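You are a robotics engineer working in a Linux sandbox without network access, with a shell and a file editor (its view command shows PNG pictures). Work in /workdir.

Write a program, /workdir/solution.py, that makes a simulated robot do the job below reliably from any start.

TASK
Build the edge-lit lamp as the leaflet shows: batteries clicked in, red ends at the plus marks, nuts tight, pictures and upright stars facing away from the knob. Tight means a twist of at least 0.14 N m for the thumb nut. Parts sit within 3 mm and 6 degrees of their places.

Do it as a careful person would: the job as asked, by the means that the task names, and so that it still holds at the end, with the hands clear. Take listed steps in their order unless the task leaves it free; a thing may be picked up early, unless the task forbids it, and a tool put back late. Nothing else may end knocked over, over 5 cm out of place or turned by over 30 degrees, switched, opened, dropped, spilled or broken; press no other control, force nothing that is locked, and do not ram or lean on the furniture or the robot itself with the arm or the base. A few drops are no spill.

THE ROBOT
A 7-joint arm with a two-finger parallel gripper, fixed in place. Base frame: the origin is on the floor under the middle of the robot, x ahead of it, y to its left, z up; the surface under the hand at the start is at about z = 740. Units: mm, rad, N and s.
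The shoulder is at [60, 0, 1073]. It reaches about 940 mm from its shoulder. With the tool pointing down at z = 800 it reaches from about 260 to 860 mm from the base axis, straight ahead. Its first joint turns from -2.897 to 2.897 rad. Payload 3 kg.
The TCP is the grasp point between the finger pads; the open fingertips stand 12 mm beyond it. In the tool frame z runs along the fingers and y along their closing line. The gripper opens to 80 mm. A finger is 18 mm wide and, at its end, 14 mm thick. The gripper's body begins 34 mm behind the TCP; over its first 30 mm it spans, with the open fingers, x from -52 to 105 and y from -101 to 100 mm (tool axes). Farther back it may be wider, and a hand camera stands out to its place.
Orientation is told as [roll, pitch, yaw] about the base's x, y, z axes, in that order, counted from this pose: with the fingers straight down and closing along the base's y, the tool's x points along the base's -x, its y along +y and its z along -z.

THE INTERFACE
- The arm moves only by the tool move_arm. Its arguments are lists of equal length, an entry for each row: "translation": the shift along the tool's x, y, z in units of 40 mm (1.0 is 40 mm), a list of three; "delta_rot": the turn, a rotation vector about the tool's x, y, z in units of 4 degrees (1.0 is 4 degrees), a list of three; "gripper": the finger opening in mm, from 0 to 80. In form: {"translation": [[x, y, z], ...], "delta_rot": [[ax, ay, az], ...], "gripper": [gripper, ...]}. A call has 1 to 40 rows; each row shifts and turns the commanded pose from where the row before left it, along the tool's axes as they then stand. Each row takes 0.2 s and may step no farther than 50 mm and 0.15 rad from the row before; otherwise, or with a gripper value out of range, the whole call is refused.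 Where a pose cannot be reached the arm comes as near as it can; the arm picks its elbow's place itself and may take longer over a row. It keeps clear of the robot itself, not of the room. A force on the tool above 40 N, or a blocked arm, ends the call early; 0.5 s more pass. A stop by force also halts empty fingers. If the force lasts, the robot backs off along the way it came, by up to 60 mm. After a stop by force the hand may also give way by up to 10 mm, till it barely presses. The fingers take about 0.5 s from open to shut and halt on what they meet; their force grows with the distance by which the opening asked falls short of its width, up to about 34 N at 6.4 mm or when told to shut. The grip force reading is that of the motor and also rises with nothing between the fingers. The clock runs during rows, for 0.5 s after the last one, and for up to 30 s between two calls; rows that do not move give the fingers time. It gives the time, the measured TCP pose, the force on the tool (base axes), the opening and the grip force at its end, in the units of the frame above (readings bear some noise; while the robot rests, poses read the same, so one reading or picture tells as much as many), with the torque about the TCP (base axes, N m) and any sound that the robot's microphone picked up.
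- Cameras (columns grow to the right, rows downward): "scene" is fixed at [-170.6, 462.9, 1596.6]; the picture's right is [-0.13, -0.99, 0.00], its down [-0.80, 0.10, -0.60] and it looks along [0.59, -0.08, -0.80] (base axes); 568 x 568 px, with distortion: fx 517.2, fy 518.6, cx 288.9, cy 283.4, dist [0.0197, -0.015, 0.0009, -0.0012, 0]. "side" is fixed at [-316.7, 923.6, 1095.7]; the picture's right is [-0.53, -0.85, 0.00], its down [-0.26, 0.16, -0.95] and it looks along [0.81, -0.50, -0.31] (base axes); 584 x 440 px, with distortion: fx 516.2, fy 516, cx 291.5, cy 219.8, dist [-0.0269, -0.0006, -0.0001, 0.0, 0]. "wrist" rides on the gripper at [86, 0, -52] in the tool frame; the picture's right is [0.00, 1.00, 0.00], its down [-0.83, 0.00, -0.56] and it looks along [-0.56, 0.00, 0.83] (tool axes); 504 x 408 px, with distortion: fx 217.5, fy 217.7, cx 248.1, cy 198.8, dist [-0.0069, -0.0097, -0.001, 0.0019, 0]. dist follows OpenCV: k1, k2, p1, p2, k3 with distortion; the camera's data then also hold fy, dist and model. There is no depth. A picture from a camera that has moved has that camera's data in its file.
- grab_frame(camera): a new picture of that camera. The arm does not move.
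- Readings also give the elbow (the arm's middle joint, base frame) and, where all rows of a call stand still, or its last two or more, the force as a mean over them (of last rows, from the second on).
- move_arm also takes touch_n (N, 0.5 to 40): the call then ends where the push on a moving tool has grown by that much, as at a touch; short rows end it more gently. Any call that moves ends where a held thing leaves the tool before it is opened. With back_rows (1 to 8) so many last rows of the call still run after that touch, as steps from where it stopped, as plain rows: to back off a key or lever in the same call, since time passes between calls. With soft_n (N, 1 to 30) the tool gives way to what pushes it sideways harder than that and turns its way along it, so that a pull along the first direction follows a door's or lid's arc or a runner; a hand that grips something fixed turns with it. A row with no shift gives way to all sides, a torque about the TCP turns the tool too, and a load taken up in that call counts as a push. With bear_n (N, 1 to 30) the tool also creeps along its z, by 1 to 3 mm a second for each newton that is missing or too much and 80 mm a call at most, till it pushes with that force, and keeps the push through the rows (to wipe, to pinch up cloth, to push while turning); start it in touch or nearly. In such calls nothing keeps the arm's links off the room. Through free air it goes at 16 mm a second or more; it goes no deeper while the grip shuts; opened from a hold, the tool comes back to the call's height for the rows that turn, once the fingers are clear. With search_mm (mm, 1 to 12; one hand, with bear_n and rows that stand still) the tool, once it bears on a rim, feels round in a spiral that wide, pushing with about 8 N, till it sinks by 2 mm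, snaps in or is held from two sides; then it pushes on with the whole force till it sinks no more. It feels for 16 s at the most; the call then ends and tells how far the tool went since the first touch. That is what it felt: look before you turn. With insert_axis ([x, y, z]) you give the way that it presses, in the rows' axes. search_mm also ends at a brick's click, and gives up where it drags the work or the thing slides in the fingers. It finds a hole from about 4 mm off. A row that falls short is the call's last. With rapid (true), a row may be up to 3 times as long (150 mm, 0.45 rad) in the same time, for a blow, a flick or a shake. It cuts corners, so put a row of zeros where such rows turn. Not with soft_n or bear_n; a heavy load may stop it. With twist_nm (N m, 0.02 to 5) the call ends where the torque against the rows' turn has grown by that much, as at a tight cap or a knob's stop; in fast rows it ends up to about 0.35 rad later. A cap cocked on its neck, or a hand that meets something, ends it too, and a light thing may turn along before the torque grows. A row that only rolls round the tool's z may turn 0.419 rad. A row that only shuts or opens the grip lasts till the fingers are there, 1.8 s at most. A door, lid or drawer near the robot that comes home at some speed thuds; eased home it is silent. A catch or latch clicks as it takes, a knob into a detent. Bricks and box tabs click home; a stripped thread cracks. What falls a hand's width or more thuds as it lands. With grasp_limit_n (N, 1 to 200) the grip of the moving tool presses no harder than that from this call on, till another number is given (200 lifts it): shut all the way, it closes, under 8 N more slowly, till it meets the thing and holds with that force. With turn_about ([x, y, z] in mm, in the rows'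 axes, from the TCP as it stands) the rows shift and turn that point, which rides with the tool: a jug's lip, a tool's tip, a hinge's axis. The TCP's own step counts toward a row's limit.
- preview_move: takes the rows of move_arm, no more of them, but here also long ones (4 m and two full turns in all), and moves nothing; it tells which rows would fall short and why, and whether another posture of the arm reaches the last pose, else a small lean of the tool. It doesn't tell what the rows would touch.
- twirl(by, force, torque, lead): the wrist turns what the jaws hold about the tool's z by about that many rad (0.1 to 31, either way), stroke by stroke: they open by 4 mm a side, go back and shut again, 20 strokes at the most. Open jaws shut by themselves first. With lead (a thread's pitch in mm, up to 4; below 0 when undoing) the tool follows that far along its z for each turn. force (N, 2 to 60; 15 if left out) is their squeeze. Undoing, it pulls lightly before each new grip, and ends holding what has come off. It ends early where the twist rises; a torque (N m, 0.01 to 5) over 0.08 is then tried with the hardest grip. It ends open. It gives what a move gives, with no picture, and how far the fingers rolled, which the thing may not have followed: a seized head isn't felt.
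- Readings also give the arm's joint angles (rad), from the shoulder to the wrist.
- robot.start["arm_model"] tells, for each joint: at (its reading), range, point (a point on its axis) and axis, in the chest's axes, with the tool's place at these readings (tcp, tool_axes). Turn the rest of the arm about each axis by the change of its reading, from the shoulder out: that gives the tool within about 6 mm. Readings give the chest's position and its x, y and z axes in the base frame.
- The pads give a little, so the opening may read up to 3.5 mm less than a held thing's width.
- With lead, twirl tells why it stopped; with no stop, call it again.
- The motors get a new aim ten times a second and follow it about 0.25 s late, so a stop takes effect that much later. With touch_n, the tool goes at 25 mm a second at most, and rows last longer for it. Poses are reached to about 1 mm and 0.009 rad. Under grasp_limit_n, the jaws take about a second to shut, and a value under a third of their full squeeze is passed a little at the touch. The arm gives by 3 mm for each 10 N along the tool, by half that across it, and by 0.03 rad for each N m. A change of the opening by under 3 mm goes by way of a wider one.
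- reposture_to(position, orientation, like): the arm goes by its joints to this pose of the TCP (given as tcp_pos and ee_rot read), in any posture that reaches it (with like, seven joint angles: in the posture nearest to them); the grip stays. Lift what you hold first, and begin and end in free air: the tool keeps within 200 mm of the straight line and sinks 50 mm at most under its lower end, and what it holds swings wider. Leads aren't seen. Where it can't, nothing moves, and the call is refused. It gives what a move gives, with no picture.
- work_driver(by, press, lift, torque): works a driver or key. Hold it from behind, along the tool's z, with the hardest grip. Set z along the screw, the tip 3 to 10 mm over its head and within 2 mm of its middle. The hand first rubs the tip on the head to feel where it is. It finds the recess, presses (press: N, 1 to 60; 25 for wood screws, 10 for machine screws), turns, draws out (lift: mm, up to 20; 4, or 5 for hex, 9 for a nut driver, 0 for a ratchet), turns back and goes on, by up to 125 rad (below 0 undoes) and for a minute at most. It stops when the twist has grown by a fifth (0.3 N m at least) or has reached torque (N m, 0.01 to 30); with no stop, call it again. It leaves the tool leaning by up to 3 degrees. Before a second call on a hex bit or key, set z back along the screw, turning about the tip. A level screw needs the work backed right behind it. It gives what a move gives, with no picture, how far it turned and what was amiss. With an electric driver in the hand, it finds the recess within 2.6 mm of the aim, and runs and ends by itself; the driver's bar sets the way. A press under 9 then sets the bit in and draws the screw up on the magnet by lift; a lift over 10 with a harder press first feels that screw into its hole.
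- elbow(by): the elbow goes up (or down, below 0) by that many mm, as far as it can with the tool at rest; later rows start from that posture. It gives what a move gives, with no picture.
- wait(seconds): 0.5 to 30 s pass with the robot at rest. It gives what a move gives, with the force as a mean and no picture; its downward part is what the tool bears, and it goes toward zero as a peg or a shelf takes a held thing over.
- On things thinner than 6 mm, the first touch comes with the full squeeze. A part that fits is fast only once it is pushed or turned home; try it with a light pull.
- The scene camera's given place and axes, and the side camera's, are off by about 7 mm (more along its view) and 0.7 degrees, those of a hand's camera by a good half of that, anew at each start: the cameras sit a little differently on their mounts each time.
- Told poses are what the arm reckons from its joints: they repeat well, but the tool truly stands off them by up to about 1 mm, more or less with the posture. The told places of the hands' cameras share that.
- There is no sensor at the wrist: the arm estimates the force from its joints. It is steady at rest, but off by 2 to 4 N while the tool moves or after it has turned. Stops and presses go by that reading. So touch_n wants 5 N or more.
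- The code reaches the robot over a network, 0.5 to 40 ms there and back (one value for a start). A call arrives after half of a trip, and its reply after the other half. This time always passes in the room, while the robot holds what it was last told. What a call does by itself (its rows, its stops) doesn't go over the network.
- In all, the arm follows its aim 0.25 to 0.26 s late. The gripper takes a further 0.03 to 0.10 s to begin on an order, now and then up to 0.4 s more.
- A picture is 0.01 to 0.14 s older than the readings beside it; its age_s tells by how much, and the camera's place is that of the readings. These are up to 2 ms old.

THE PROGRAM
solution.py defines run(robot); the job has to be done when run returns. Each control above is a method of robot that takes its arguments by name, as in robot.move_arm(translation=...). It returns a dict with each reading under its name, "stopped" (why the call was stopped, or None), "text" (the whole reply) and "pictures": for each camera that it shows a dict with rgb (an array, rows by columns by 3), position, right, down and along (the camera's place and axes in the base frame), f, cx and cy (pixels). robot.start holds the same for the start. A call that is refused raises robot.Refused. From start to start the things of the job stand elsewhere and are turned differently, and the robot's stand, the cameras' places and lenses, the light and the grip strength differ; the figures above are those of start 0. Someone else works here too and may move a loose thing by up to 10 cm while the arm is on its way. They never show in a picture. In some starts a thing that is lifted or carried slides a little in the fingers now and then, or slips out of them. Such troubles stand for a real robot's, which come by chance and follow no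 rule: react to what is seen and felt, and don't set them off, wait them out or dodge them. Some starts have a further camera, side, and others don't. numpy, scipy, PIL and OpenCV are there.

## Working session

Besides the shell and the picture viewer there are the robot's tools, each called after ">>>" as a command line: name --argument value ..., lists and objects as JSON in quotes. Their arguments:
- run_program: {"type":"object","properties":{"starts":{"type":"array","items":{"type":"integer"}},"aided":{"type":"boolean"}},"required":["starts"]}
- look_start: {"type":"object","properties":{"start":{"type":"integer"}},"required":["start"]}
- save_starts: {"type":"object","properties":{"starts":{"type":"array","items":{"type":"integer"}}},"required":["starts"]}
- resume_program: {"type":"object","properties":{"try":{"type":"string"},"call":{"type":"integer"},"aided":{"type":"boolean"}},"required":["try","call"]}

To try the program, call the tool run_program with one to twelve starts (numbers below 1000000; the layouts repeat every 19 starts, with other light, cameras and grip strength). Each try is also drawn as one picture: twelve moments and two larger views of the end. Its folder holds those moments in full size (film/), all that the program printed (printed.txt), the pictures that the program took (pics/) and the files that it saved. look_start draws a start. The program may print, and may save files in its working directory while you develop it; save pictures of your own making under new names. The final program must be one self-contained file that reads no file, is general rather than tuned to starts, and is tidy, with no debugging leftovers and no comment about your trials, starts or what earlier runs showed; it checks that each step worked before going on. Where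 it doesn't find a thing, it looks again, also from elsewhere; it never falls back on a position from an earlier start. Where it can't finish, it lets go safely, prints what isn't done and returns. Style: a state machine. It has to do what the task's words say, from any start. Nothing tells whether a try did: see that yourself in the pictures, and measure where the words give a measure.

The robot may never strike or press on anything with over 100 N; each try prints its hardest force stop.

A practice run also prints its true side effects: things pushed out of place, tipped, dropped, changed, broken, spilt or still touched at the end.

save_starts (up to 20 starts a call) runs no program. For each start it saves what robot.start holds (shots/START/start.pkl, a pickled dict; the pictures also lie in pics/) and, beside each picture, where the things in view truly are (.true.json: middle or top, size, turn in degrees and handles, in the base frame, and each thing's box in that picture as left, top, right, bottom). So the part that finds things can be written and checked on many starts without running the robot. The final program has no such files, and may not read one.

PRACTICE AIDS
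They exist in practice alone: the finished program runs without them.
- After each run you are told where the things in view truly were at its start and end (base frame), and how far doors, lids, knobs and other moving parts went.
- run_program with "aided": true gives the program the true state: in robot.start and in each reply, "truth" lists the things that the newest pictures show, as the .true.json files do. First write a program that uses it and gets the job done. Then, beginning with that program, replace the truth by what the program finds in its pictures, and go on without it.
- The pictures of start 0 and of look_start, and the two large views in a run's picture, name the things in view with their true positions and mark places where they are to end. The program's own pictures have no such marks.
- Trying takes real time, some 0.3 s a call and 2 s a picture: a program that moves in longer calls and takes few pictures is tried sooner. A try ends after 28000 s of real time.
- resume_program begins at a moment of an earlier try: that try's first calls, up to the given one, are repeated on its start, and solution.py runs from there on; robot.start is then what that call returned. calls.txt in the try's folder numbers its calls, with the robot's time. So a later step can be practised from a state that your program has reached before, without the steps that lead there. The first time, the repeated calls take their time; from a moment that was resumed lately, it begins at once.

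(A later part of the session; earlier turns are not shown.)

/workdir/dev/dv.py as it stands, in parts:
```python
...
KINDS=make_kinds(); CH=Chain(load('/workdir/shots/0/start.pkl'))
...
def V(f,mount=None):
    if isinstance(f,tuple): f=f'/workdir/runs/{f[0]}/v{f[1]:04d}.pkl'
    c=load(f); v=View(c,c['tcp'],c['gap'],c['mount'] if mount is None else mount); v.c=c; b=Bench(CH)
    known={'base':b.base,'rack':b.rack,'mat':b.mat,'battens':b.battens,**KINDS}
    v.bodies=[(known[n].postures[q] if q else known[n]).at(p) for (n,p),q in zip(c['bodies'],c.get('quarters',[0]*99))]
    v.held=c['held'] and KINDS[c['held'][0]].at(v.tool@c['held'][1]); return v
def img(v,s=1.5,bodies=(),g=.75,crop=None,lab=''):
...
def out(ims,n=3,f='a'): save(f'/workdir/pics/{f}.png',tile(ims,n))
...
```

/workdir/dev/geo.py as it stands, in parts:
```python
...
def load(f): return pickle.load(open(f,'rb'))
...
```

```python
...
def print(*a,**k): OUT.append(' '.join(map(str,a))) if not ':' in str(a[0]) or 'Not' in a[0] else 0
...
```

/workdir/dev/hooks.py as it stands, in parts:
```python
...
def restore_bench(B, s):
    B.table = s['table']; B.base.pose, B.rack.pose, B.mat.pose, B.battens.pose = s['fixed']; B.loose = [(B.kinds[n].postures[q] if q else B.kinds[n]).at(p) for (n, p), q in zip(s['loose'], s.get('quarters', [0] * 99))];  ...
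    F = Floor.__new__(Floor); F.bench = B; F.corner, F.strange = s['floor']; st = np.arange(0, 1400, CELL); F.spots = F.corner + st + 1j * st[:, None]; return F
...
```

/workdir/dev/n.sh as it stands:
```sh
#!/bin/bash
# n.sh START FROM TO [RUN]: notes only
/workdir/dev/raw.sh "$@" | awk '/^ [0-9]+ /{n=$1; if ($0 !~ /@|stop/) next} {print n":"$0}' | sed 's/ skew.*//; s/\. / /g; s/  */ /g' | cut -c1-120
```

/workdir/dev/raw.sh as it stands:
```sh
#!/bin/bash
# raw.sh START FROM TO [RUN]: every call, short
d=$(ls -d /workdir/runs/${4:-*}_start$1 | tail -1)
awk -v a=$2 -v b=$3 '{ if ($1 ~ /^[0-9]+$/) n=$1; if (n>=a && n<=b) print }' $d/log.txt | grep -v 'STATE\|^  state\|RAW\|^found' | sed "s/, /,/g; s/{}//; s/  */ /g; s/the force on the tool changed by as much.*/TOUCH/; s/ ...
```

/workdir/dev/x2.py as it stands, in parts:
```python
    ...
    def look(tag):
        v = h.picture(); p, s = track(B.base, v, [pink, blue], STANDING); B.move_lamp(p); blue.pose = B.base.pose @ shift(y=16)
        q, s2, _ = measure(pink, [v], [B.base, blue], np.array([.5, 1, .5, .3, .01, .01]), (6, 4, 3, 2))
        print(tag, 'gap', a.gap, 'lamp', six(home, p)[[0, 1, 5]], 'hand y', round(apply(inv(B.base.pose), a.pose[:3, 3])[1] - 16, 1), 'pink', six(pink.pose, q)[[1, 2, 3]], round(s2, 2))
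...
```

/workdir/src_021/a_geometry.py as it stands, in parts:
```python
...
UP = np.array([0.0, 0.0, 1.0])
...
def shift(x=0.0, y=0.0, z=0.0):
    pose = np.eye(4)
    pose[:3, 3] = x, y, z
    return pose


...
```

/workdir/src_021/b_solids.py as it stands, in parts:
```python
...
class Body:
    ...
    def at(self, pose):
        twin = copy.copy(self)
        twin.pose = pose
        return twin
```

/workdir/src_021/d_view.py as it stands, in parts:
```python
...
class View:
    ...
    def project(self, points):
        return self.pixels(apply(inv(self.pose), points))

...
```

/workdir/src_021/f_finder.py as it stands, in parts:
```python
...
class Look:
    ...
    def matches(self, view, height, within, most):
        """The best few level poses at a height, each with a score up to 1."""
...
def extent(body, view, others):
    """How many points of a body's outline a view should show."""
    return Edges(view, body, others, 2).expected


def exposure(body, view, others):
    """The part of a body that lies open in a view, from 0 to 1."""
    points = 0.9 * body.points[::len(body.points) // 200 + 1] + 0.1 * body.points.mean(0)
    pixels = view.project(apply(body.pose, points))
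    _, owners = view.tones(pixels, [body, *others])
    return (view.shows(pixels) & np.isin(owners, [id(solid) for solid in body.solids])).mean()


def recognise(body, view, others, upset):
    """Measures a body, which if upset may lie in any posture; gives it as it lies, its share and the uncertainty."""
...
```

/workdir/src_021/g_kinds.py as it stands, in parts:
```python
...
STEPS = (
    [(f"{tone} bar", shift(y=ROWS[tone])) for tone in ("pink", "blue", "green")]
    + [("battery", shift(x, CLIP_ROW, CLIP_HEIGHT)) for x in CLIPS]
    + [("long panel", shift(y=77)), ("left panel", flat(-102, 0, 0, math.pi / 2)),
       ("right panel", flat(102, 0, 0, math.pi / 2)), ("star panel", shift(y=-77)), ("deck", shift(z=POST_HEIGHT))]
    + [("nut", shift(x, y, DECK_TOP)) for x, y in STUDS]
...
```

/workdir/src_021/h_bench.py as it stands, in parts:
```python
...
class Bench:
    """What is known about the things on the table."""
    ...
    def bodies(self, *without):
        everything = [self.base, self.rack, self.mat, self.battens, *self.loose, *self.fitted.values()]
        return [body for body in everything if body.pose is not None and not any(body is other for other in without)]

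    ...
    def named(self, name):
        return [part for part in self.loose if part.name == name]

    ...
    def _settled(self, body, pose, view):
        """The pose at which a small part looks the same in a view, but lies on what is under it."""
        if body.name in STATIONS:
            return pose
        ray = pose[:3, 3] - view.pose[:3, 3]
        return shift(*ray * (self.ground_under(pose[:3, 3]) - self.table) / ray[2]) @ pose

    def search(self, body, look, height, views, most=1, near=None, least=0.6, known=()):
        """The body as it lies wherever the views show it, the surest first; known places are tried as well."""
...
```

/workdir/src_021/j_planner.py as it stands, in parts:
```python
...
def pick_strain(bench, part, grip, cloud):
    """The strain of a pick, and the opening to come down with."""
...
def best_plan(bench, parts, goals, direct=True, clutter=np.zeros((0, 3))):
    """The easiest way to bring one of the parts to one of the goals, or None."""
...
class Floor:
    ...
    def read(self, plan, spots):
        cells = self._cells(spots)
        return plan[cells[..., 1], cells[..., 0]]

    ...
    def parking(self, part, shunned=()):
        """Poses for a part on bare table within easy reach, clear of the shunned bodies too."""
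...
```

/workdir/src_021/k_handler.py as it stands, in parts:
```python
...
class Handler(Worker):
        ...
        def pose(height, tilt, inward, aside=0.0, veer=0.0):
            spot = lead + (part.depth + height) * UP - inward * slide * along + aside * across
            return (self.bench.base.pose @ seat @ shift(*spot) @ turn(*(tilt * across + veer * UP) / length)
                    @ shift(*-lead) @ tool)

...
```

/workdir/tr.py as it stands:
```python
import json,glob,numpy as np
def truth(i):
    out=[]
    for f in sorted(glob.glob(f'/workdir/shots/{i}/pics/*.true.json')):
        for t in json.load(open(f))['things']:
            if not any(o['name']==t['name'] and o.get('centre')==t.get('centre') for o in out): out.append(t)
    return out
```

View /workdir/pics/a.png

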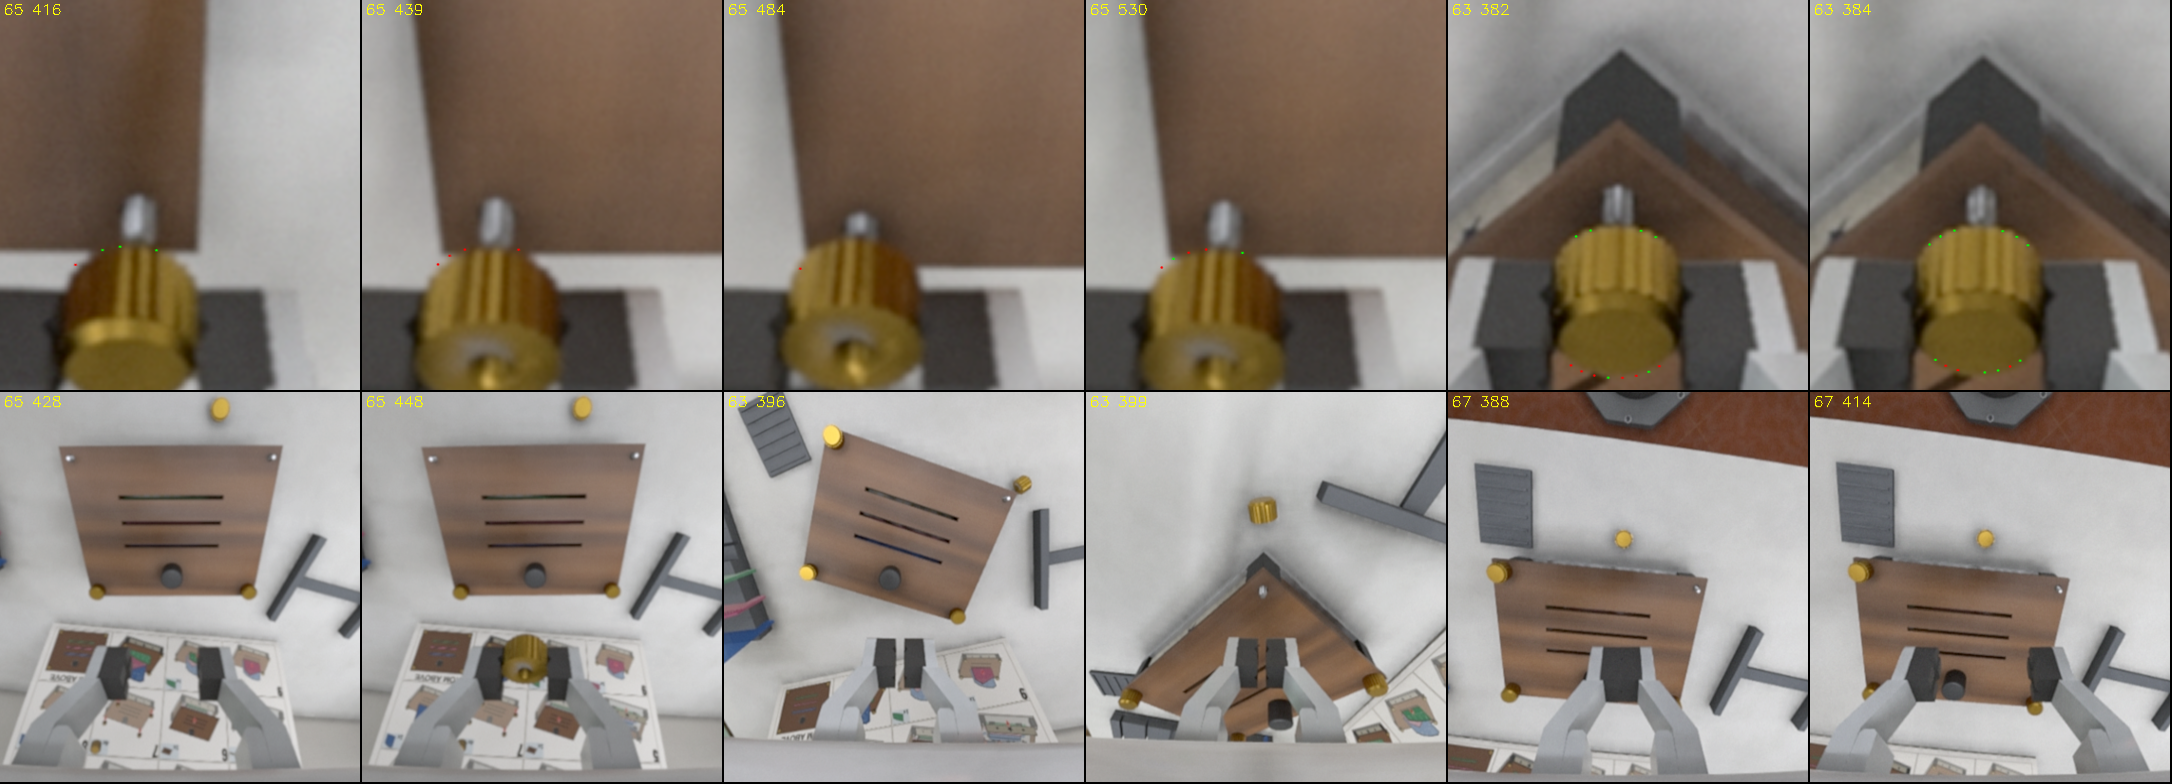

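```bash
cd /workdir && ls runs/021_start67/s03[6-9]*.pkl runs/021_start67/s04[0-2]*.pkl | tr '\n' ' '; cat > dev/t.py <<'E'
exec(open('/workdir/dev/dv.py').read())
for run,sn,vn in (('021_start67',385,388),('021_start67',409,414),('021_start59',378,383)):
    fs=sorted(f for f in glob.glob(f'/workdir/runs/{run}/s0*.pkl') if int(f[-8:-4])<=vn); B=Bench(CH); F=restore_bench(B,load(fs[-1])); print(fs[-1],B.upset,[(p.name,p.pose[:3,3].round()) for p in B.loose if p.name=='nut'])
    v=V((run,vn)); k=B.kinds['nut']; others=B.bodies(*B.named('nut'))
    for sc,p in k.look.matches(v,B.table,lambda p:np.ones(len(p),bool),6):
        g=k.at(B._settled(k,p,v)); t,sh,d=recognise(g,v,others,False); print('  ',round(sc,2),p[:3,3].round(),g.pose[:3,3].round(),t.pose[:3,3].round(),round(sh,2),round(exposure(t,v,others),2),extent(t,v,others))
    for n in B.named('nut'):
        t,sh,d=recognise(n,v,others,False); print('  known',round(sh,2), 'plan',best_plan(B,[n],[B.base.pose@STEPS[14][1]@f for f in n.flips]), len(F.parking(n)))
        cloud=B.cloud(n); print('  picks',[(round(g.hold[2,2],2),round(pick_strain(B,n,g,cloud)[0],1)) for g in n.grips if pick_strain(B,n,g,cloud)[0]<99])
E
python dev/t.py; dev/n.sh 67 30 300 021 | grep "nut\|base way"
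```

```text
runs/021_start67/s0365.pkl runs/021_start67/s0379.pkl runs/021_start67/s0385.pkl runs/021_start67/s0388.pkl runs/021_start67/s0398.pkl runs/021_start67/s0409.pkl runs/021_start67/s0414.pkl runs/021_start67/s0424.pkl runs/021_start67/s0429.pkl /workdir/runs/021_start67/s0388.pkl set() []
   1.0 [406. 443. 740.] [406. 443. 740.] [405. 442. 739.] 0.5 1.0 24
   1.0 [557. 377. 740.] [557. 377. 740.] [557. 377. 740.] 0.0 1.0 0
   1.0 [691. 517. 740.] [691. 517. 740.] [691. 517. 740.] 0.0 1.0 0
   0.62 [566. 384. 740.] [566. 384. 740.] [566. 384. 740.] 0.0 0.56 7
/workdir/runs/021_start67/s0414.pkl {'nut'} []
   1.0 [405. 442. 740.] [405. 442. 740.] [404. 442. 739.] 0.5 1.0 24
   1.0 [556. 377. 740.] [556. 377. 740.] [556. 377. 740.] 0.0 1.0 5
   0.91 [507. 697. 740.] [507. 697. 740.] [507. 697. 740.] 0.0 0.67 7
   0.62 [684. 506. 740.] [684. 506. 740.] [684. 506. 740.] 0.0 0.41 8
/workdir/runs/021_start59/s0383.pkl {'nut'} []
   0.99 [388. 706. 740.] [388. 706. 740.] [388. 706. 740.] 0.0 1.0 0
   0.96 [601. 538. 740.] [621. 508. 790.] [622. 509. 790.] 0.83 1.0 24
   0.73 [404. 698. 740.] [404. 698. 740.] [404. 698. 740.] 0.0 0.75 1
   0.68 [618. 528. 740.] [618. 528. 740.] [618. 528. 740.] 0.0 0.53 7
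   0.65 [591. 549. 740.] [591. 549. 740.] [591. 549. 740.] 0.0 0.49 1
   0.63 [386. 690. 740.] [386. 690. 740.] [386. 690. 740.] 0.0 0.53 1
34: base way [ -9.5 -107.3 0 0 0 400 ] [battery,pink bar]
48: base way [ 4 -102.9 0 0 0 400 ] [pink bar]
63: base way [ 4 -102.9 0 0 0 400 ] []
296:STEP 11 nut cost 0.0 grip [ 0 0 15.] [ 0 0 -1.] -0.9
299: seen nut [ 0.1 -0.1 0 0.1 0 54.4] 1.0
```

```bash
cd /workdir && cat > dev/t.py <<'E'
exec(open('/workdir/dev/dv.py').read())
ims=[]
def zoom(s,n,p,r=22):
    v=V((f'021_start{s}',n)); k=KINDS['nut'].at(shift(*p)); t,sh,_=recognise(k,v,[b for b in v.bodies if b.name!='nut'],False); c=v.project(np.array(p)+7*UP).astype(int); c=np.clip(c,r,400)
    return cv2.resize(img(v,8,[t],lab=f'{s} {n} {sh:.2f}',crop=(c[0]-r,c[1]-r,c[0]+r,c[1]+r)),(352,352))
ims+=[zoom(67,388,(404,442,740)),zoom(67,414,(404,442,740)),zoom(65,431,(218,636,740)),zoom(65,408,(325,436,740)),zoom(65,382,(218,636,740))]
for s,n in ((59,373),(59,378),(59,383),(59,396),(65,431)):
    v=V((f'021_start{s}',n)); ims.append(cv2.resize(img(v,1,lab=f'{s} {n}',crop=(48,0,456,408)),(352,352)))
out(ims,5)
E
python dev/t.py; dev/n.sh 59 30 300 021 | grep "nut\|base way"; grep "^found" runs/021_start59/log.txt | cut -c1-900 | grep -o "('nut[^)]*)" | tr '\n' ' '
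```

```text
40: base way [-14.3 -51.9 0 0 0 200 ] []
54: base way [ -0.1 -28.3 0 0 0 200 ] []
('nut', [367.0, 445.0, 740.0]) ('nut', [382.0, 343.0, 740.0]) ('nut', [448.0, 373.0, 740.0]) ('nut', [334.0, 416.0, 740.0]) ('nut', [333.0, 495.0, 740.0]) 
```

View /workdir/pics/a.png

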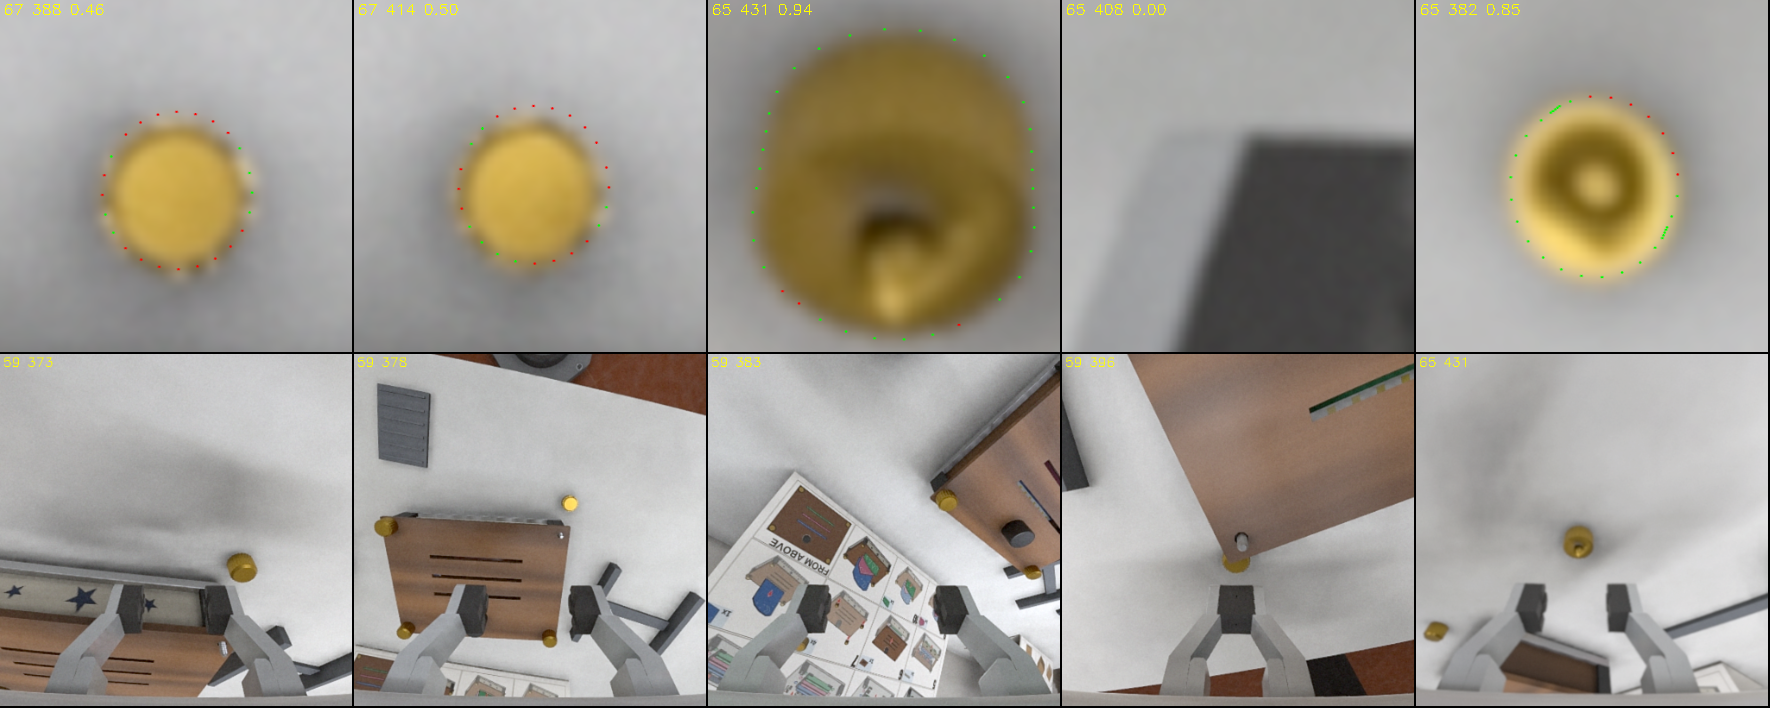

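```bash
cd /workdir && cat > dev/t.py <<'E'
import re,glob,numpy as np
for d in sorted(glob.glob('/workdir/runs/021_start*')):
    rows=[];prev=None;cur=None
    for l in open(d+'/log.txt'):
        m=re.match(r'\s+(\d+) t[\d.]+ (\w+) \d+ (\{.*?\}) \[(.*?)\] \[(.*?)\] F\[(.*?)\].* g([\d.]+)/',l)
        if not m: continue
        p=np.array(eval(m[4]))
        if m[2]=='twir':
            if cur is None: cur=[prev,[]]; rows.append(cur)
            r=re.search(r'rolled: ([\d.]+) \| strokes: (\d+)',l); cur[1].append(f"{(p-cur[0])[2]:+.1f}/{np.hypot(*(p-cur[0])[:2]):.1f}({float(r[1]):.0f},{r[2]})")
        else:
            if cur: cur[1].append('g'+m[7])
            cur=None
        prev=p
    print(d[-2:],' | '.join(' '.join(r[1]) for r in rows[:4]))
E
python dev/t.py
```

```text
59 -2.3/0.2(16,6) -4.0/0.4(16,6) -5.3/1.4(6,5) g19.9 | -2.8/1.0(17,7) -5.0/1.6(16,6) -4.9/1.7(5,4) g19.9 | -1.8/1.6(17,7) -2.4/2.3(16,6) -2.9/2.9(5,4) g19.6 | -0.2/2.1(17,7) -1.0/4.5(16,6) -1.5/4.3(5,4) g19.8
61 -1.1/0.3(20,7) -0.7/2.0(16,6) -1.3/2.1(2,3) g19.8 | -1.4/0.7(19,7) -3.1/1.7(16,6) -3.5/1.7(3,4) g19.6 | -2.0/1.3(18,7) -4.0/0.9(16,6) -4.3/1.1(4,4) g19.8 | -2.0/0.1(19,7) -2.7/0.1(16,6) -3.3/0.3(2,3) g19.6
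62 -2.1/0.8(16,6) -5.0/0.6(16,6) -6.6/0.3(6,5) g20.0 | -1.6/1.6(16,6) -3.5/3.5(16,6) -4.8/3.5(6,4) g20.0 | -2.3/0.6(20,7) -4.5/1.5(16,6) -4.6/1.2(2,3) g20.0 | -1.5/0.7(17,6) -4.1/1.7(16,6) -5.1/2.2(5,4) g20.0
63 -0.5/0.7(17,6) -2.5/1.2(16,6) -3.7/1.2(5,4) g19.8 | -1.1/0.4(17,6) -2.6/1.0(16,6) -3.4/1.7(5,4) g19.5 | -0.9/2.6(17,7) -1.7/4.9(16,6) -1.9/5.1(5,4) g19.5 | -2.4/0.4(1,1) -2.4/0.4(0,0) -2.4/0.4(0,0) -2.4/0.4(0,0) -2.4/0.4(0,0) g3.9
64 -2.2/2.6(19,7) -3.1/3.3(16,6) -2.8/4.1(2,3) g19.7 | -1.5/1.3(17,7) -3.4/0.4(16,6) -3.4/1.0(5,4) g19.7 | -1.2/0.4(18,7) -1.4/1.4(16,6) -2.0/1.5(4,4) g19.8 | -1.7/0.8(18,7) -1.7/0.5(16,6) -1.8/0.1(4,4) g19.8
65 -2.5/1.4(16,6) -4.2/1.8(16,6) -4.8/1.4(5,4) g19.7 | -1.9/0.4(16,6) -3.3/0.3(16,6) -3.5/0.9(5,4) g19.7
66 -1.9/0.1(16,6) -3.6/0.5(16,6) -4.2/0.4(5,4) g19.8 | -1.4/0.8(17,6) -4.0/1.8(16,6) -5.2/1.4(5,4) g19.8 | -1.1/0.1(17,6) -2.6/0.8(16,6) -4.0/0.9(5,4) g19.8 | -1.5/1.4(17,6) -2.7/1.9(16,6) -3.2/2.8(5,4) g19.8
67 +3.5/0.3(16,6) +6.3/1.2(16,6) +2.3/1.7(11,8) g19.0 | +4.8/1.7(19,7) +5.3/3.0(16,6) +3.6/2.3(2,3) g19.0 | +2.8/0.9(18,7) +4.5/0.2(16,6) +6.2/0.8(4,3) +6.4/0.7(0,0) +6.4/0.7(0,0) g12.0 | +0.2/0.4(0,2) g20.0
68 -3.1/0.6(16,6) -5.1/1.5(16,6) -5.9/1.2(5,4) g19.9 | -2.6/1.0(16,6) -4.1/1.8(16,6) -5.0/2.1(5,4) g19.9 | -1.6/2.0(19,7) -3.4/1.9(16,6) -4.3/2.1(2,3) g19.9 | -0.8/2.4(16,6) -2.5/4.2(16,6) -3.1/4.0(5,4) g19.5
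76 -1.4/0.9(16,6) -1.6/1.9(16,6) -2.5/2.2(5,4) g19.6 | -2.5/0.9(17,6) -4.0/1.3(16,6) -4.7/1.3(5,4) g19.6 | -1.9/0.7(17,6) -2.9/1.0(16,6) -4.0/1.6(5,4) g19.6 | -1.1/0.9(16,6) -3.3/2.4(16,6) -3.9/2.4(5,4) g19.6
77 -2.7/1.1(17,6) -4.7/2.1(16,6) -5.8/1.6(5,4) g20.0 | -2.7/0.9(16,6) -4.6/3.5(16,6) -5.2/4.6(5,4) g20.0 | -2.4/0.6(17,6) -4.9/1.5(16,6) -5.8/1.0(5,4) g20.0 | -2.1/0.2(17,7) -4.2/0.4(16,6) -5.2/0.8(5,4) g20.0
89 -2.2/2.8(20,7) -3.2/2.4(16,6) -3.8/2.9(2,3) g19.8 | -2.6/0.4(19,7) -5.4/0.4(16,6) -5.9/1.1(2,3) g19.8 | -3.7/3.8(19,7) -5.2/3.2(16,6) -5.3/2.4(3,4) g19.8 | -3.7/1.1(17,6) -5.5/1.8(16,6) -6.6/1.0(5,4) g19.8
```

```bash
cd /workdir && for s in 59 62 63 77 89 67; do echo "$s: $(awk '/rolled [0-9]/{f=1} f&&/seen deck/{print $0; f=0}' runs/021_start$s/log.txt | sed 's/ seen deck//; s/  */ /g' | tr '\n' '|')"; done; echo; dev/n.sh 64 60 140 021 | grep -v "seen base" | awk '/pink bar/{f=1} f' | head -50
```

```text
59:  [ 0.2 1.2 0.1 0.7 -0.5 -5.1] 1.0| [ 1.6 -1.2 0.1 0. -0.1 -2.8] 1.0| [ 0.1 -2.8 -0.1 0.1 -0.1 -3.7] 0.99| [ 0.4 0.2 0.3 0.5 -0.5 22.3] 0.99|
62:  [-0.6 -0.1 0.1 0.4 -0. 0.9] 1.0| [ 1.1 -2.9 0.2 0.8 -0.1 -13.4] 1.0| [-0.4 -1.6 0.4 0.6 -0. -0. ] 1.0| [-0.1 -0.5 0.1 0.4 -0.1 5.7] 1.0|
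63:  [ 0.6 -0.7 0. 0.5 -0.3 5.1] 1.0| [ 2.3 -1.1 0. 0.5 -0.1 -13.7] 0.99| [ 3.7 -4.1 0.3 0.5 -0.1 8.6] 0.99|
77:  [-1.7 -0. 0.4 0.1 0.1 -8. ] 1.0| [ 2.8 -1.5 0.4 0.1 0.2 -14.5] 1.0| [ 0.8 -0.7 0.2 0.2 0.2 -1.2] 1.0| [ 0.6 0. 0.2 0.3 0.3 -0. ] 1.0|
89:  [-3.3 -0.5 0.1 -0.4 0.4 13. ] 1.0| [-1.7 0.4 0.1 -0.5 0.4 0.8] 1.0| [ 1.7 -0.8 0.1 -0.4 0.3 -13.8] 1.0| [-0.3 0.1 -0.1 -0.4 0.3 -1.8] 1.0|
67:  [-0.7 1. 0.5 0.3 0.2 -5.2] 1.0| [ 2.8 -1. 0.3 0.2 0.3 -7.3] 1.0| [-0.6 -0.5 0.2 0.2 0.1 -1.6] 0.99|

70: base way [ 48.9 66.4 0 0 0 -1600 ] [battery,pink bar]
70:STEP 0 battery PARK cost 4.6 grip [0 0 9.] [ 0 0.52 -0.85] 0.0
74: seen battery [-0.5 -1.2 -0.1 0 0 -1.9] 1.0
83: 83 m 7 {6} [537.9,281.1,755.9] [-0.003,0.548,2.355] F[-0.2,1.4,1.0] g48.7/28.2 @ 7:TOUCH
85: base way [ 48.9 66.4 0 0 0 -1600 ] []
100:STEP 0 pink bar PARK cost 14.3 grip [-48 0 23.] [-0.58 0 -0.81] -0.8
104: seen pink bar [ 1.2 -1.9 -0.2 0.9 -0.2 75.6] 0.91
113: 113 m 7 {6} [671.0,402.6,764.1] [0.004,0.619,2.358] F[-1.3,0.0,2.2] g13.2/28.0 @ 7:TOUCH
115:STEP 0 pink bar cost 0.0 grip [ 0 0 20.] [ 0 0 -1.] 1.0
119: seen pink bar [ 1.2 -3.4 -0.6 -2.4 1.2 -62.8] 0.87
127: held [ 0.3 0.2 -0.7 -0.7 -5.7 0.6] 0.85
127: slid [ 0.4 0.1 -1.3 -0.6 -16.7 1.2] 0.85
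129: entered [ 0.6 -0.1 -0.2 1.4 -0.7 -1 ]
130: 130 m 3 {8.0} [492.1,505.5,773.0] [-0.002,0.005,-2.292] F[-0.3,0.1,1.3] g13.3/28.0 @ 3:TOUCH
130: short 2.5
131: 131 m 3 {8.0} [492.1,505.5,773.0] [-0.002,0.005,-2.292] F[0.0,0.1,0.3] g13.3/27.9 @ 3:TOUCH
131: short 2.5
131:SETBACK the pink bar did not go in
139: held [ 1.3 -0 -0.9 0.8 19.2 1.2] 0.8
139: slid [ 2.1 -0 -0.8 -0 37.1 0.8] 0.83
```

```bash
cd /workdir && dev/n.sh 77 150 330 021 | awk '/STEP 6/{f=1} /STEP 7/{f=0} f' | head -50; echo; dev/n.sh 65 30 340 021 | grep -B6 -A3 "SETBACK" | head -40; grep -n "passed its limit" runs/021_start6[5-7]/log.txt | cut -c1-220
```

```text
216:STEP 6 long panel cost 1.3 grip [57 0 29.] [-0.3 0 -0.96] 1.0
219: seen rack [-0.3 -1.5 0.6 2 0.2 1.1] 0.93
227: seen base [ 0.3 -0.2 0.2 0 0.2 -0.3] 0.87
227: held [ 0.2 0.1 -0.2 -1.7 -9.3 -5 ] 0.85
227: slid [ 0.8 0.1 0.5 -1.6 -15.2 -4.9] 0.85
229: entered [-0.5 -0 -1.5 2.3 0.7 -2 ]
230: 230 m 19 {8.0} [632.1,518.7,809.0] [-0.002,-0.288,2.433] F[2.3,1.2,-3.4] g3.5/25.4 @ 5:TOUCH
230: short 28.3
231: 231 m 18 {8.0} [632.5,519.2,808.3] [-0.002,-0.286,2.433] F[0.2,0.4,2.8] g3.5/25.4 @ 4:TOUCH
231: short 27.6
231:SETBACK the long panel did not go in
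235: seen base [-0.3 0.4 -0.1 -0.1 0.1 -1 ] 0.91
238: seen base [ 0.7 -0.4 0.1 -0.1 0.4 -0.6] 0.84
238: held [ 1.5 0.1 -0 3 0.5 0.2] 0.23
238: slid [ 3.4 0.1 1.1 3.4 -23.7 0.3] 0.24
240: entered [ 1.5 -0.3 1 1 1.2 0.5]
241: 241 m 19 {8.0} [632.2,519.2,808.3] [0.002,-0.29,2.429] F[-1.0,-1.2,0.6] g3.5/24.8 @ 5:TOUCH
241: short 27.2
242: 242 m 17 {8.0} [632.2,519.3,807.9] [0.002,-0.29,2.429] F[1.0,-0.8,3.0] g3.5/24.8 @ 4:TOUCH
242: short 26.8
242:SETBACK the long panel did not go in
246: seen base [-0.4 0.1 -0 -0.1 0 0.7] 0.92
249: seen base [ 0.3 -0.2 0.1 -0.1 0.3 -0.8] 0.87
249: held [ 1.2 0 -0 2.6 0.8 -0.6] 0.21
249: slid [ 0.9 0 0 2 90.4 -0.3] 0.85
251: seen base [-0.1 0.2 -0.2 0.1 0.3 -0.5] 0.87
251: held [ 0.1 0 -0 1.8 0 -0.6] 0.47
251: slid [-0.1 0 0.4 1.6 22.7 -0.5] 0.75
253: entered [-0.8 -0.3 -0.4 2 -2.6 -2.3]
254: 254 m 19 {8.0} [632.0,519.7,812.8] [0.002,-0.405,2.429] F[-0.2,-0.3,0.6] g3.5/24.7 @ 4:TOUCH
254: short 31.0
255: 255 m 19 {8.0} [631.9,519.8,812.7] [0.002,-0.405,2.429] F[-2.4,1.4,1.7] g3.5/24.9 @ 5:TOUCH
255: short 30.9
255:SETBACK the long panel did not go in
259: seen base [-0.3 0.3 0.1 -0 0.1 1 ] 0.91
262: seen base [ 0.4 -0.4 -0.1 0.4 -0.4 -0.9] 0.88
262: held [-0.2 0 0 1.4 -0.1 -0.3] 0.63
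262: slid [ 0 0 -0.2 1.3 -39.5 -0.3] 0.31
264: entered [ 0.5 -1.4 -0.9 -4.2 -0.7 -1.6]
265: 265 m 19 {8.0} [630.8,521.9,812.5] [0.01,-0.405,2.431] F[-0.1,-2.3,-0.5] g3.5/25.5 @ 4:TOUCH
265: short 30.8
266: 266 m 19 {8.0} [630.7,521.8,812.2] [0.012,-0.405,2.429] F[0.5,-1.8,0.7] g3.5/24.9 @ 4:TOUCH
266: short 30.5
266:SETBACK the long panel did not go in
270: seen base [-0.9 0.4 -0.1 -0.2 0.1 4 ] 0.91
273: seen base [ 0.5 -0.1 -0.2 0.1 -0.2 -0.7] 0.85
273: held [ 0.1 0 -0 1 0.2 -0.3] 0.68
273: slid [-0 0 0.1 0.9 15.7 -0.3] 0.84
275: entered [-0.9 -0.6 -1.1 -0.8 3 -0.8]
276: 276 m 19 {8.0} [632.0,523.2,813.2] [0.012,-0.414,2.437] F[-0.4,-0.3,-0.3] g3.5/24.7 @ 5:TOUCH

156: SEATED green bar [ -0.1 -0.4 -4.6 2.3 -11.9 -1.8] 0.99
159: seen base [-0 -0 0 0.4 -0.5 0.1] 0.89
162: PROUD green bar 0.20070932382361661
162:STEP 3 battery cost 1.5 grip [0 0 5.] [ 0 0 -1.] -1.0
166: seen battery [ 0.3 -0.3 0 -0 -0.4 -5.7] 0.91
169: 169 m 2 GRIP [364.6,343.6,752.5] [0.002,-0.002,-2.93] F[0.4,0.5,0.3] g16.0/0.1 @ 1:the force on the tool passed its
169:SETBACK the battery was not gripped
175: found [(0,[365.0,342.0,747.0],-2.9),(0,[393.0,401.0,747.0],2.2),(0,[437.0,292.0,752.0],2.5)]
175:STEP 3 battery cost 1.5 grip [0 0 5.] [ 0 0 -1.] -1.0
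178: seen battery [ 0.1 -0 0.1 -0.1 -0.5 -3.3] 0.91
--
303: sheet 2.0 -1.5 0.0 0
305: entered [ 0.6 0.6 1.5 -3 -4.9 2.6]
306: 306 m 19 {8.0} [483.4,433.8,780.4] [0.003,-0.304,2.492] F[-1.8,-1.1,1.5] g3.2/34.9 @ 19:TOUCH
306: short 1.0
312: seen base [ 0.5 -0.3 -0.1 -0.1 0 2.3] 0.8
312: SEATED star panel [ -0 0.6 -1.1 9 -11.6 -0.2] 0.94
334:SETBACK no deck was found
339: seen base [-0.1 0.4 -0.1 -0.2 -0.1 -0.3] 0.77
runs/021_start65/log.txt:249:  169 t277.6 move 2 {'grasp_limit_n': 200.0} [364.6, 343.6, 752.5] [0.002, -0.002, -2.93] F[0.4, 0.5, 0.3] T[-0.07, -0.11, 0.0] g16.0/0.1 stopped in row 1: the force on the tool passed its li
runs/021_start66/log.txt:189:  125 t211.2 move 7 {'touch_n': 8.0} [368.1, 315.5, 752.4] [0.0, 0.0, -2.611] F[0.0, 0.6, 0.8] T[0.04, 0.02, 0.06] g27.7/0.2 stopped in row 7: the force on the tool passed its limit at 40 N (
runs/021_start67/log.txt:286:  182 t295.6 move 7 {'touch_n': 8.0} [573.2, 321.4, 753.4] [0.0, -0.199, 0.969] F[-0.4, -0.1, 0.5] T[0.0, 0.09, -0.09] g27.8/0.0 stopped in row 7: the force on the tool passed its limit at 40
runs/021_start67/log.txt:587:   RAW {'stopped': 'the force on the tool passed its limit at 40 N (the readings are from after the stop); the commanded pose is now the measured one', 't': 1107.4, 'contact_force': [-1.1, -1
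runs/021_start67/log.txt:588:  358 t1107.4 twir 0 {'by': 31, 'force': 60, 'torque': 0.19, 'lead': 0.8} [522.9, 386.4, 816.2] [-0.011, 0.004, 0.229] F[-1.1, -1.3, 0.0] T[0.1, -0.26, 0.0] g0.0/27.4 stopped: the force on th
```

```bash
cd /workdir && dev/n.sh 77 276 296 021; dev/raw.sh 77 220 232 021 | grep -v "seen\|held\|slid"; dev/n.sh 64 131 175 021; cat > dev/t.py <<'E'
exec(open('/workdir/dev/dv.py').read())
ims=[]
for s,n in ((77,227),(77,238),(77,249),(64,127),(64,139)):
    v=V((f'021_start{s}',n)); ims.append(img(v,2.2,[v.held],lab=f'{s} {n}',crop=(160,0,340,330)))
out(ims,5)
E
python dev/t.py
```

```text
276: 276 m 19 {8.0} [632.0,523.2,813.2] [0.012,-0.414,2.437] F[-0.4,-0.3,-0.3] g3.5/24.7 @ 5:TOUCH
276: short 31.4
277: 277 m 19 {8.0} [632.0,523.1,813.3] [0.01,-0.419,2.435] F[-1.9,-0.7,2.3] g3.5/25.2 @ 4:TOUCH
277: short 31.5
277:SETBACK the long panel did not go in
281: seen base [-0.5 0.4 -0.2 -0.1 0.2 1 ] 0.91
284: seen base [ 0.4 -0.5 -0.2 0.1 0.2 -1.1] 0.86
284: held [-0 -0 0 0.3 -0.2 -0.1] 0.88
286: entered [ 0.5 -1.6 -0.3 4.4 -2.2 -1.1]
287: short -1.5
293: seen base [-0.2 0.1 -0.1 -0.2 0.2 0.8] 0.9
293: SEATED long panel [ 0.1 0.2 -0.7 -4 11 0 ] 0.99
293:STEP 7 left panel cost 0.0 grip [ 0 0 27.] [ 0 0 -1.] -1.0
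296: seen rack [0 0 0.3 1.1 0.1 1.9] 0.91
 220 m 13 [773.8,186.6,797.0] [0.0,-0.298,2.564] F[-1.5,-5.6,-5.7] g17.8/0.0 
 221 m 7 {8.0} [773.7,186.4,775.8] [0.0,-0.298,2.564] F[3.4,0.3,2.3] g17.8/0.1 
 222 m 2 GRIP [773.7,186.4,775.8] [0.0,-0.298,2.564] F[3.6,-0.3,1.9] g3.5/24.3 
 223 m 5 [773.8,186.3,810.2] [0.0,-0.298,2.564] F[0.6,1.9,1.3] g3.5/25.2 
 224 m 4 [773.3,186.1,905.6] [0.0,-0.298,2.562] F[0.3,2.8,1.2] g3.5/24.9 
 225 repo 0 [631.4,520.8,905.1] [0.002,-0.3,2.44] F[0.2,0.8,-0.2] g3.5/24.9 
 226 m 9 [631.6,519.7,823.6] [0.002,-0.302,2.438] F[1.8,2.0,4.3] g3.5/24.8 
 227 picture
 228 m 40 [632.0,520.7,813.8] [0.004,-0.269,2.437] F[-1.9,-2.7,2.0] g3.5/25.0 
 229 m 18 [631.8,519.3,812.6] [-0.003,-0.29,2.433] F[-3.2,0.8,7.4] g3.5/24.8 
 entered [-0.5 -0. -1.5 2.3 0.7 -2. ]
 230 m 19 {8.0} [632.1,518.7,809.0] [-0.002,-0.288,2.433] F[2.3,1.2,-3.4] g3.5/25.4 @ 5:TOUCH
 short 28.3
 231 m 18 {8.0} [632.5,519.2,808.3] [-0.002,-0.286,2.433] F[0.2,0.4,2.8] g3.5/25.4 @ 4:TOUCH
 short 27.6
SETBACK the long panel did not go in
 232 m 6 [632.6,518.7,852.2] [-0.002,-0.288,2.435] F[1.0,-0.9,2.8] g3.5/25.1 
131: 131 m 3 {8.0} [492.1,505.5,773.0] [-0.002,0.005,-2.292] F[0.0,0.1,0.3] g13.3/27.9 @ 3:TOUCH
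131: short 2.5
131:SETBACK the pink bar did not go in
136: seen base [-0.1 -0 -0.1 -0 -0.2 0.2] 0.97
139: seen base [ 0.1 -0.1 0.1 -0.5 -0.6 3.1] 0.93
139: held [ 1.3 -0 -0.9 0.8 19.2 1.2] 0.8
139: slid [ 2.1 -0 -0.8 -0 37.1 0.8] 0.83
141: entered [ 0.8 -0.6 -0.8 -3.8 -4.5 2.4]
142: 142 m 3 {8.0} [491.2,504.7,772.6] [0.003,-0.014,-2.292] F[-1.5,-0.5,2.2] g13.3/28.2 @ 3:TOUCH
142: short 3.0
143: 143 m 4 {8.0} [491.1,504.6,772.6] [0.003,-0.014,-2.292] F[0.2,-0.2,0.3] g13.3/28.1 @ 4:TOUCH
143: short 3.0
143:SETBACK the pink bar did not go in
148: seen base [-0.1 0.2 -0.1 0 -0.2 -2.4] 0.97
151: seen base [ 0.1 0 0.1 -0.3 -0.5 -0.5] 0.93
151: held [ 0.9 0 -0.5 0.2 17.4 2.3] 0.8
151: slid [ 3.9 0 -0.2 -0.6 36.4 1.7] 0.87
153: seen base [-0.2 0 0.1 -0.4 -0.7 -0.4] 0.96
153: held [ 0.1 -0 -0 -0.4 2.7 0.1] 0.83
153: slid [ 3.8 0 -0.2 0.6 2.3 0.1] 0.92
155: entered [ 0.1 0.3 -0.8 -3 -0.5 -2 ]
156: 156 m 3 {8.0} [489.7,502.3,772.8] [0.002,-0.053,-2.288] F[-1.4,-1.3,2.6] g13.3/28.0 @ 3:TOUCH
156: short 3.2
157: 157 m 4 {8.0} [489.9,502.5,772.8] [0.002,-0.053,-2.288] F[-0.2,-1.0,1.5] g13.3/28.0 @ 4:TOUCH
157: short 3.2
157:SETBACK the pink bar did not go in
165:STEP 0 pink bar cost 0.0 grip [ 0 0 20.] [ 0 0 -1.] 1.0
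169: seen pink bar [ 4.3 -0.9 0.3 -1.3 1.2 -6.9] 0.99
```

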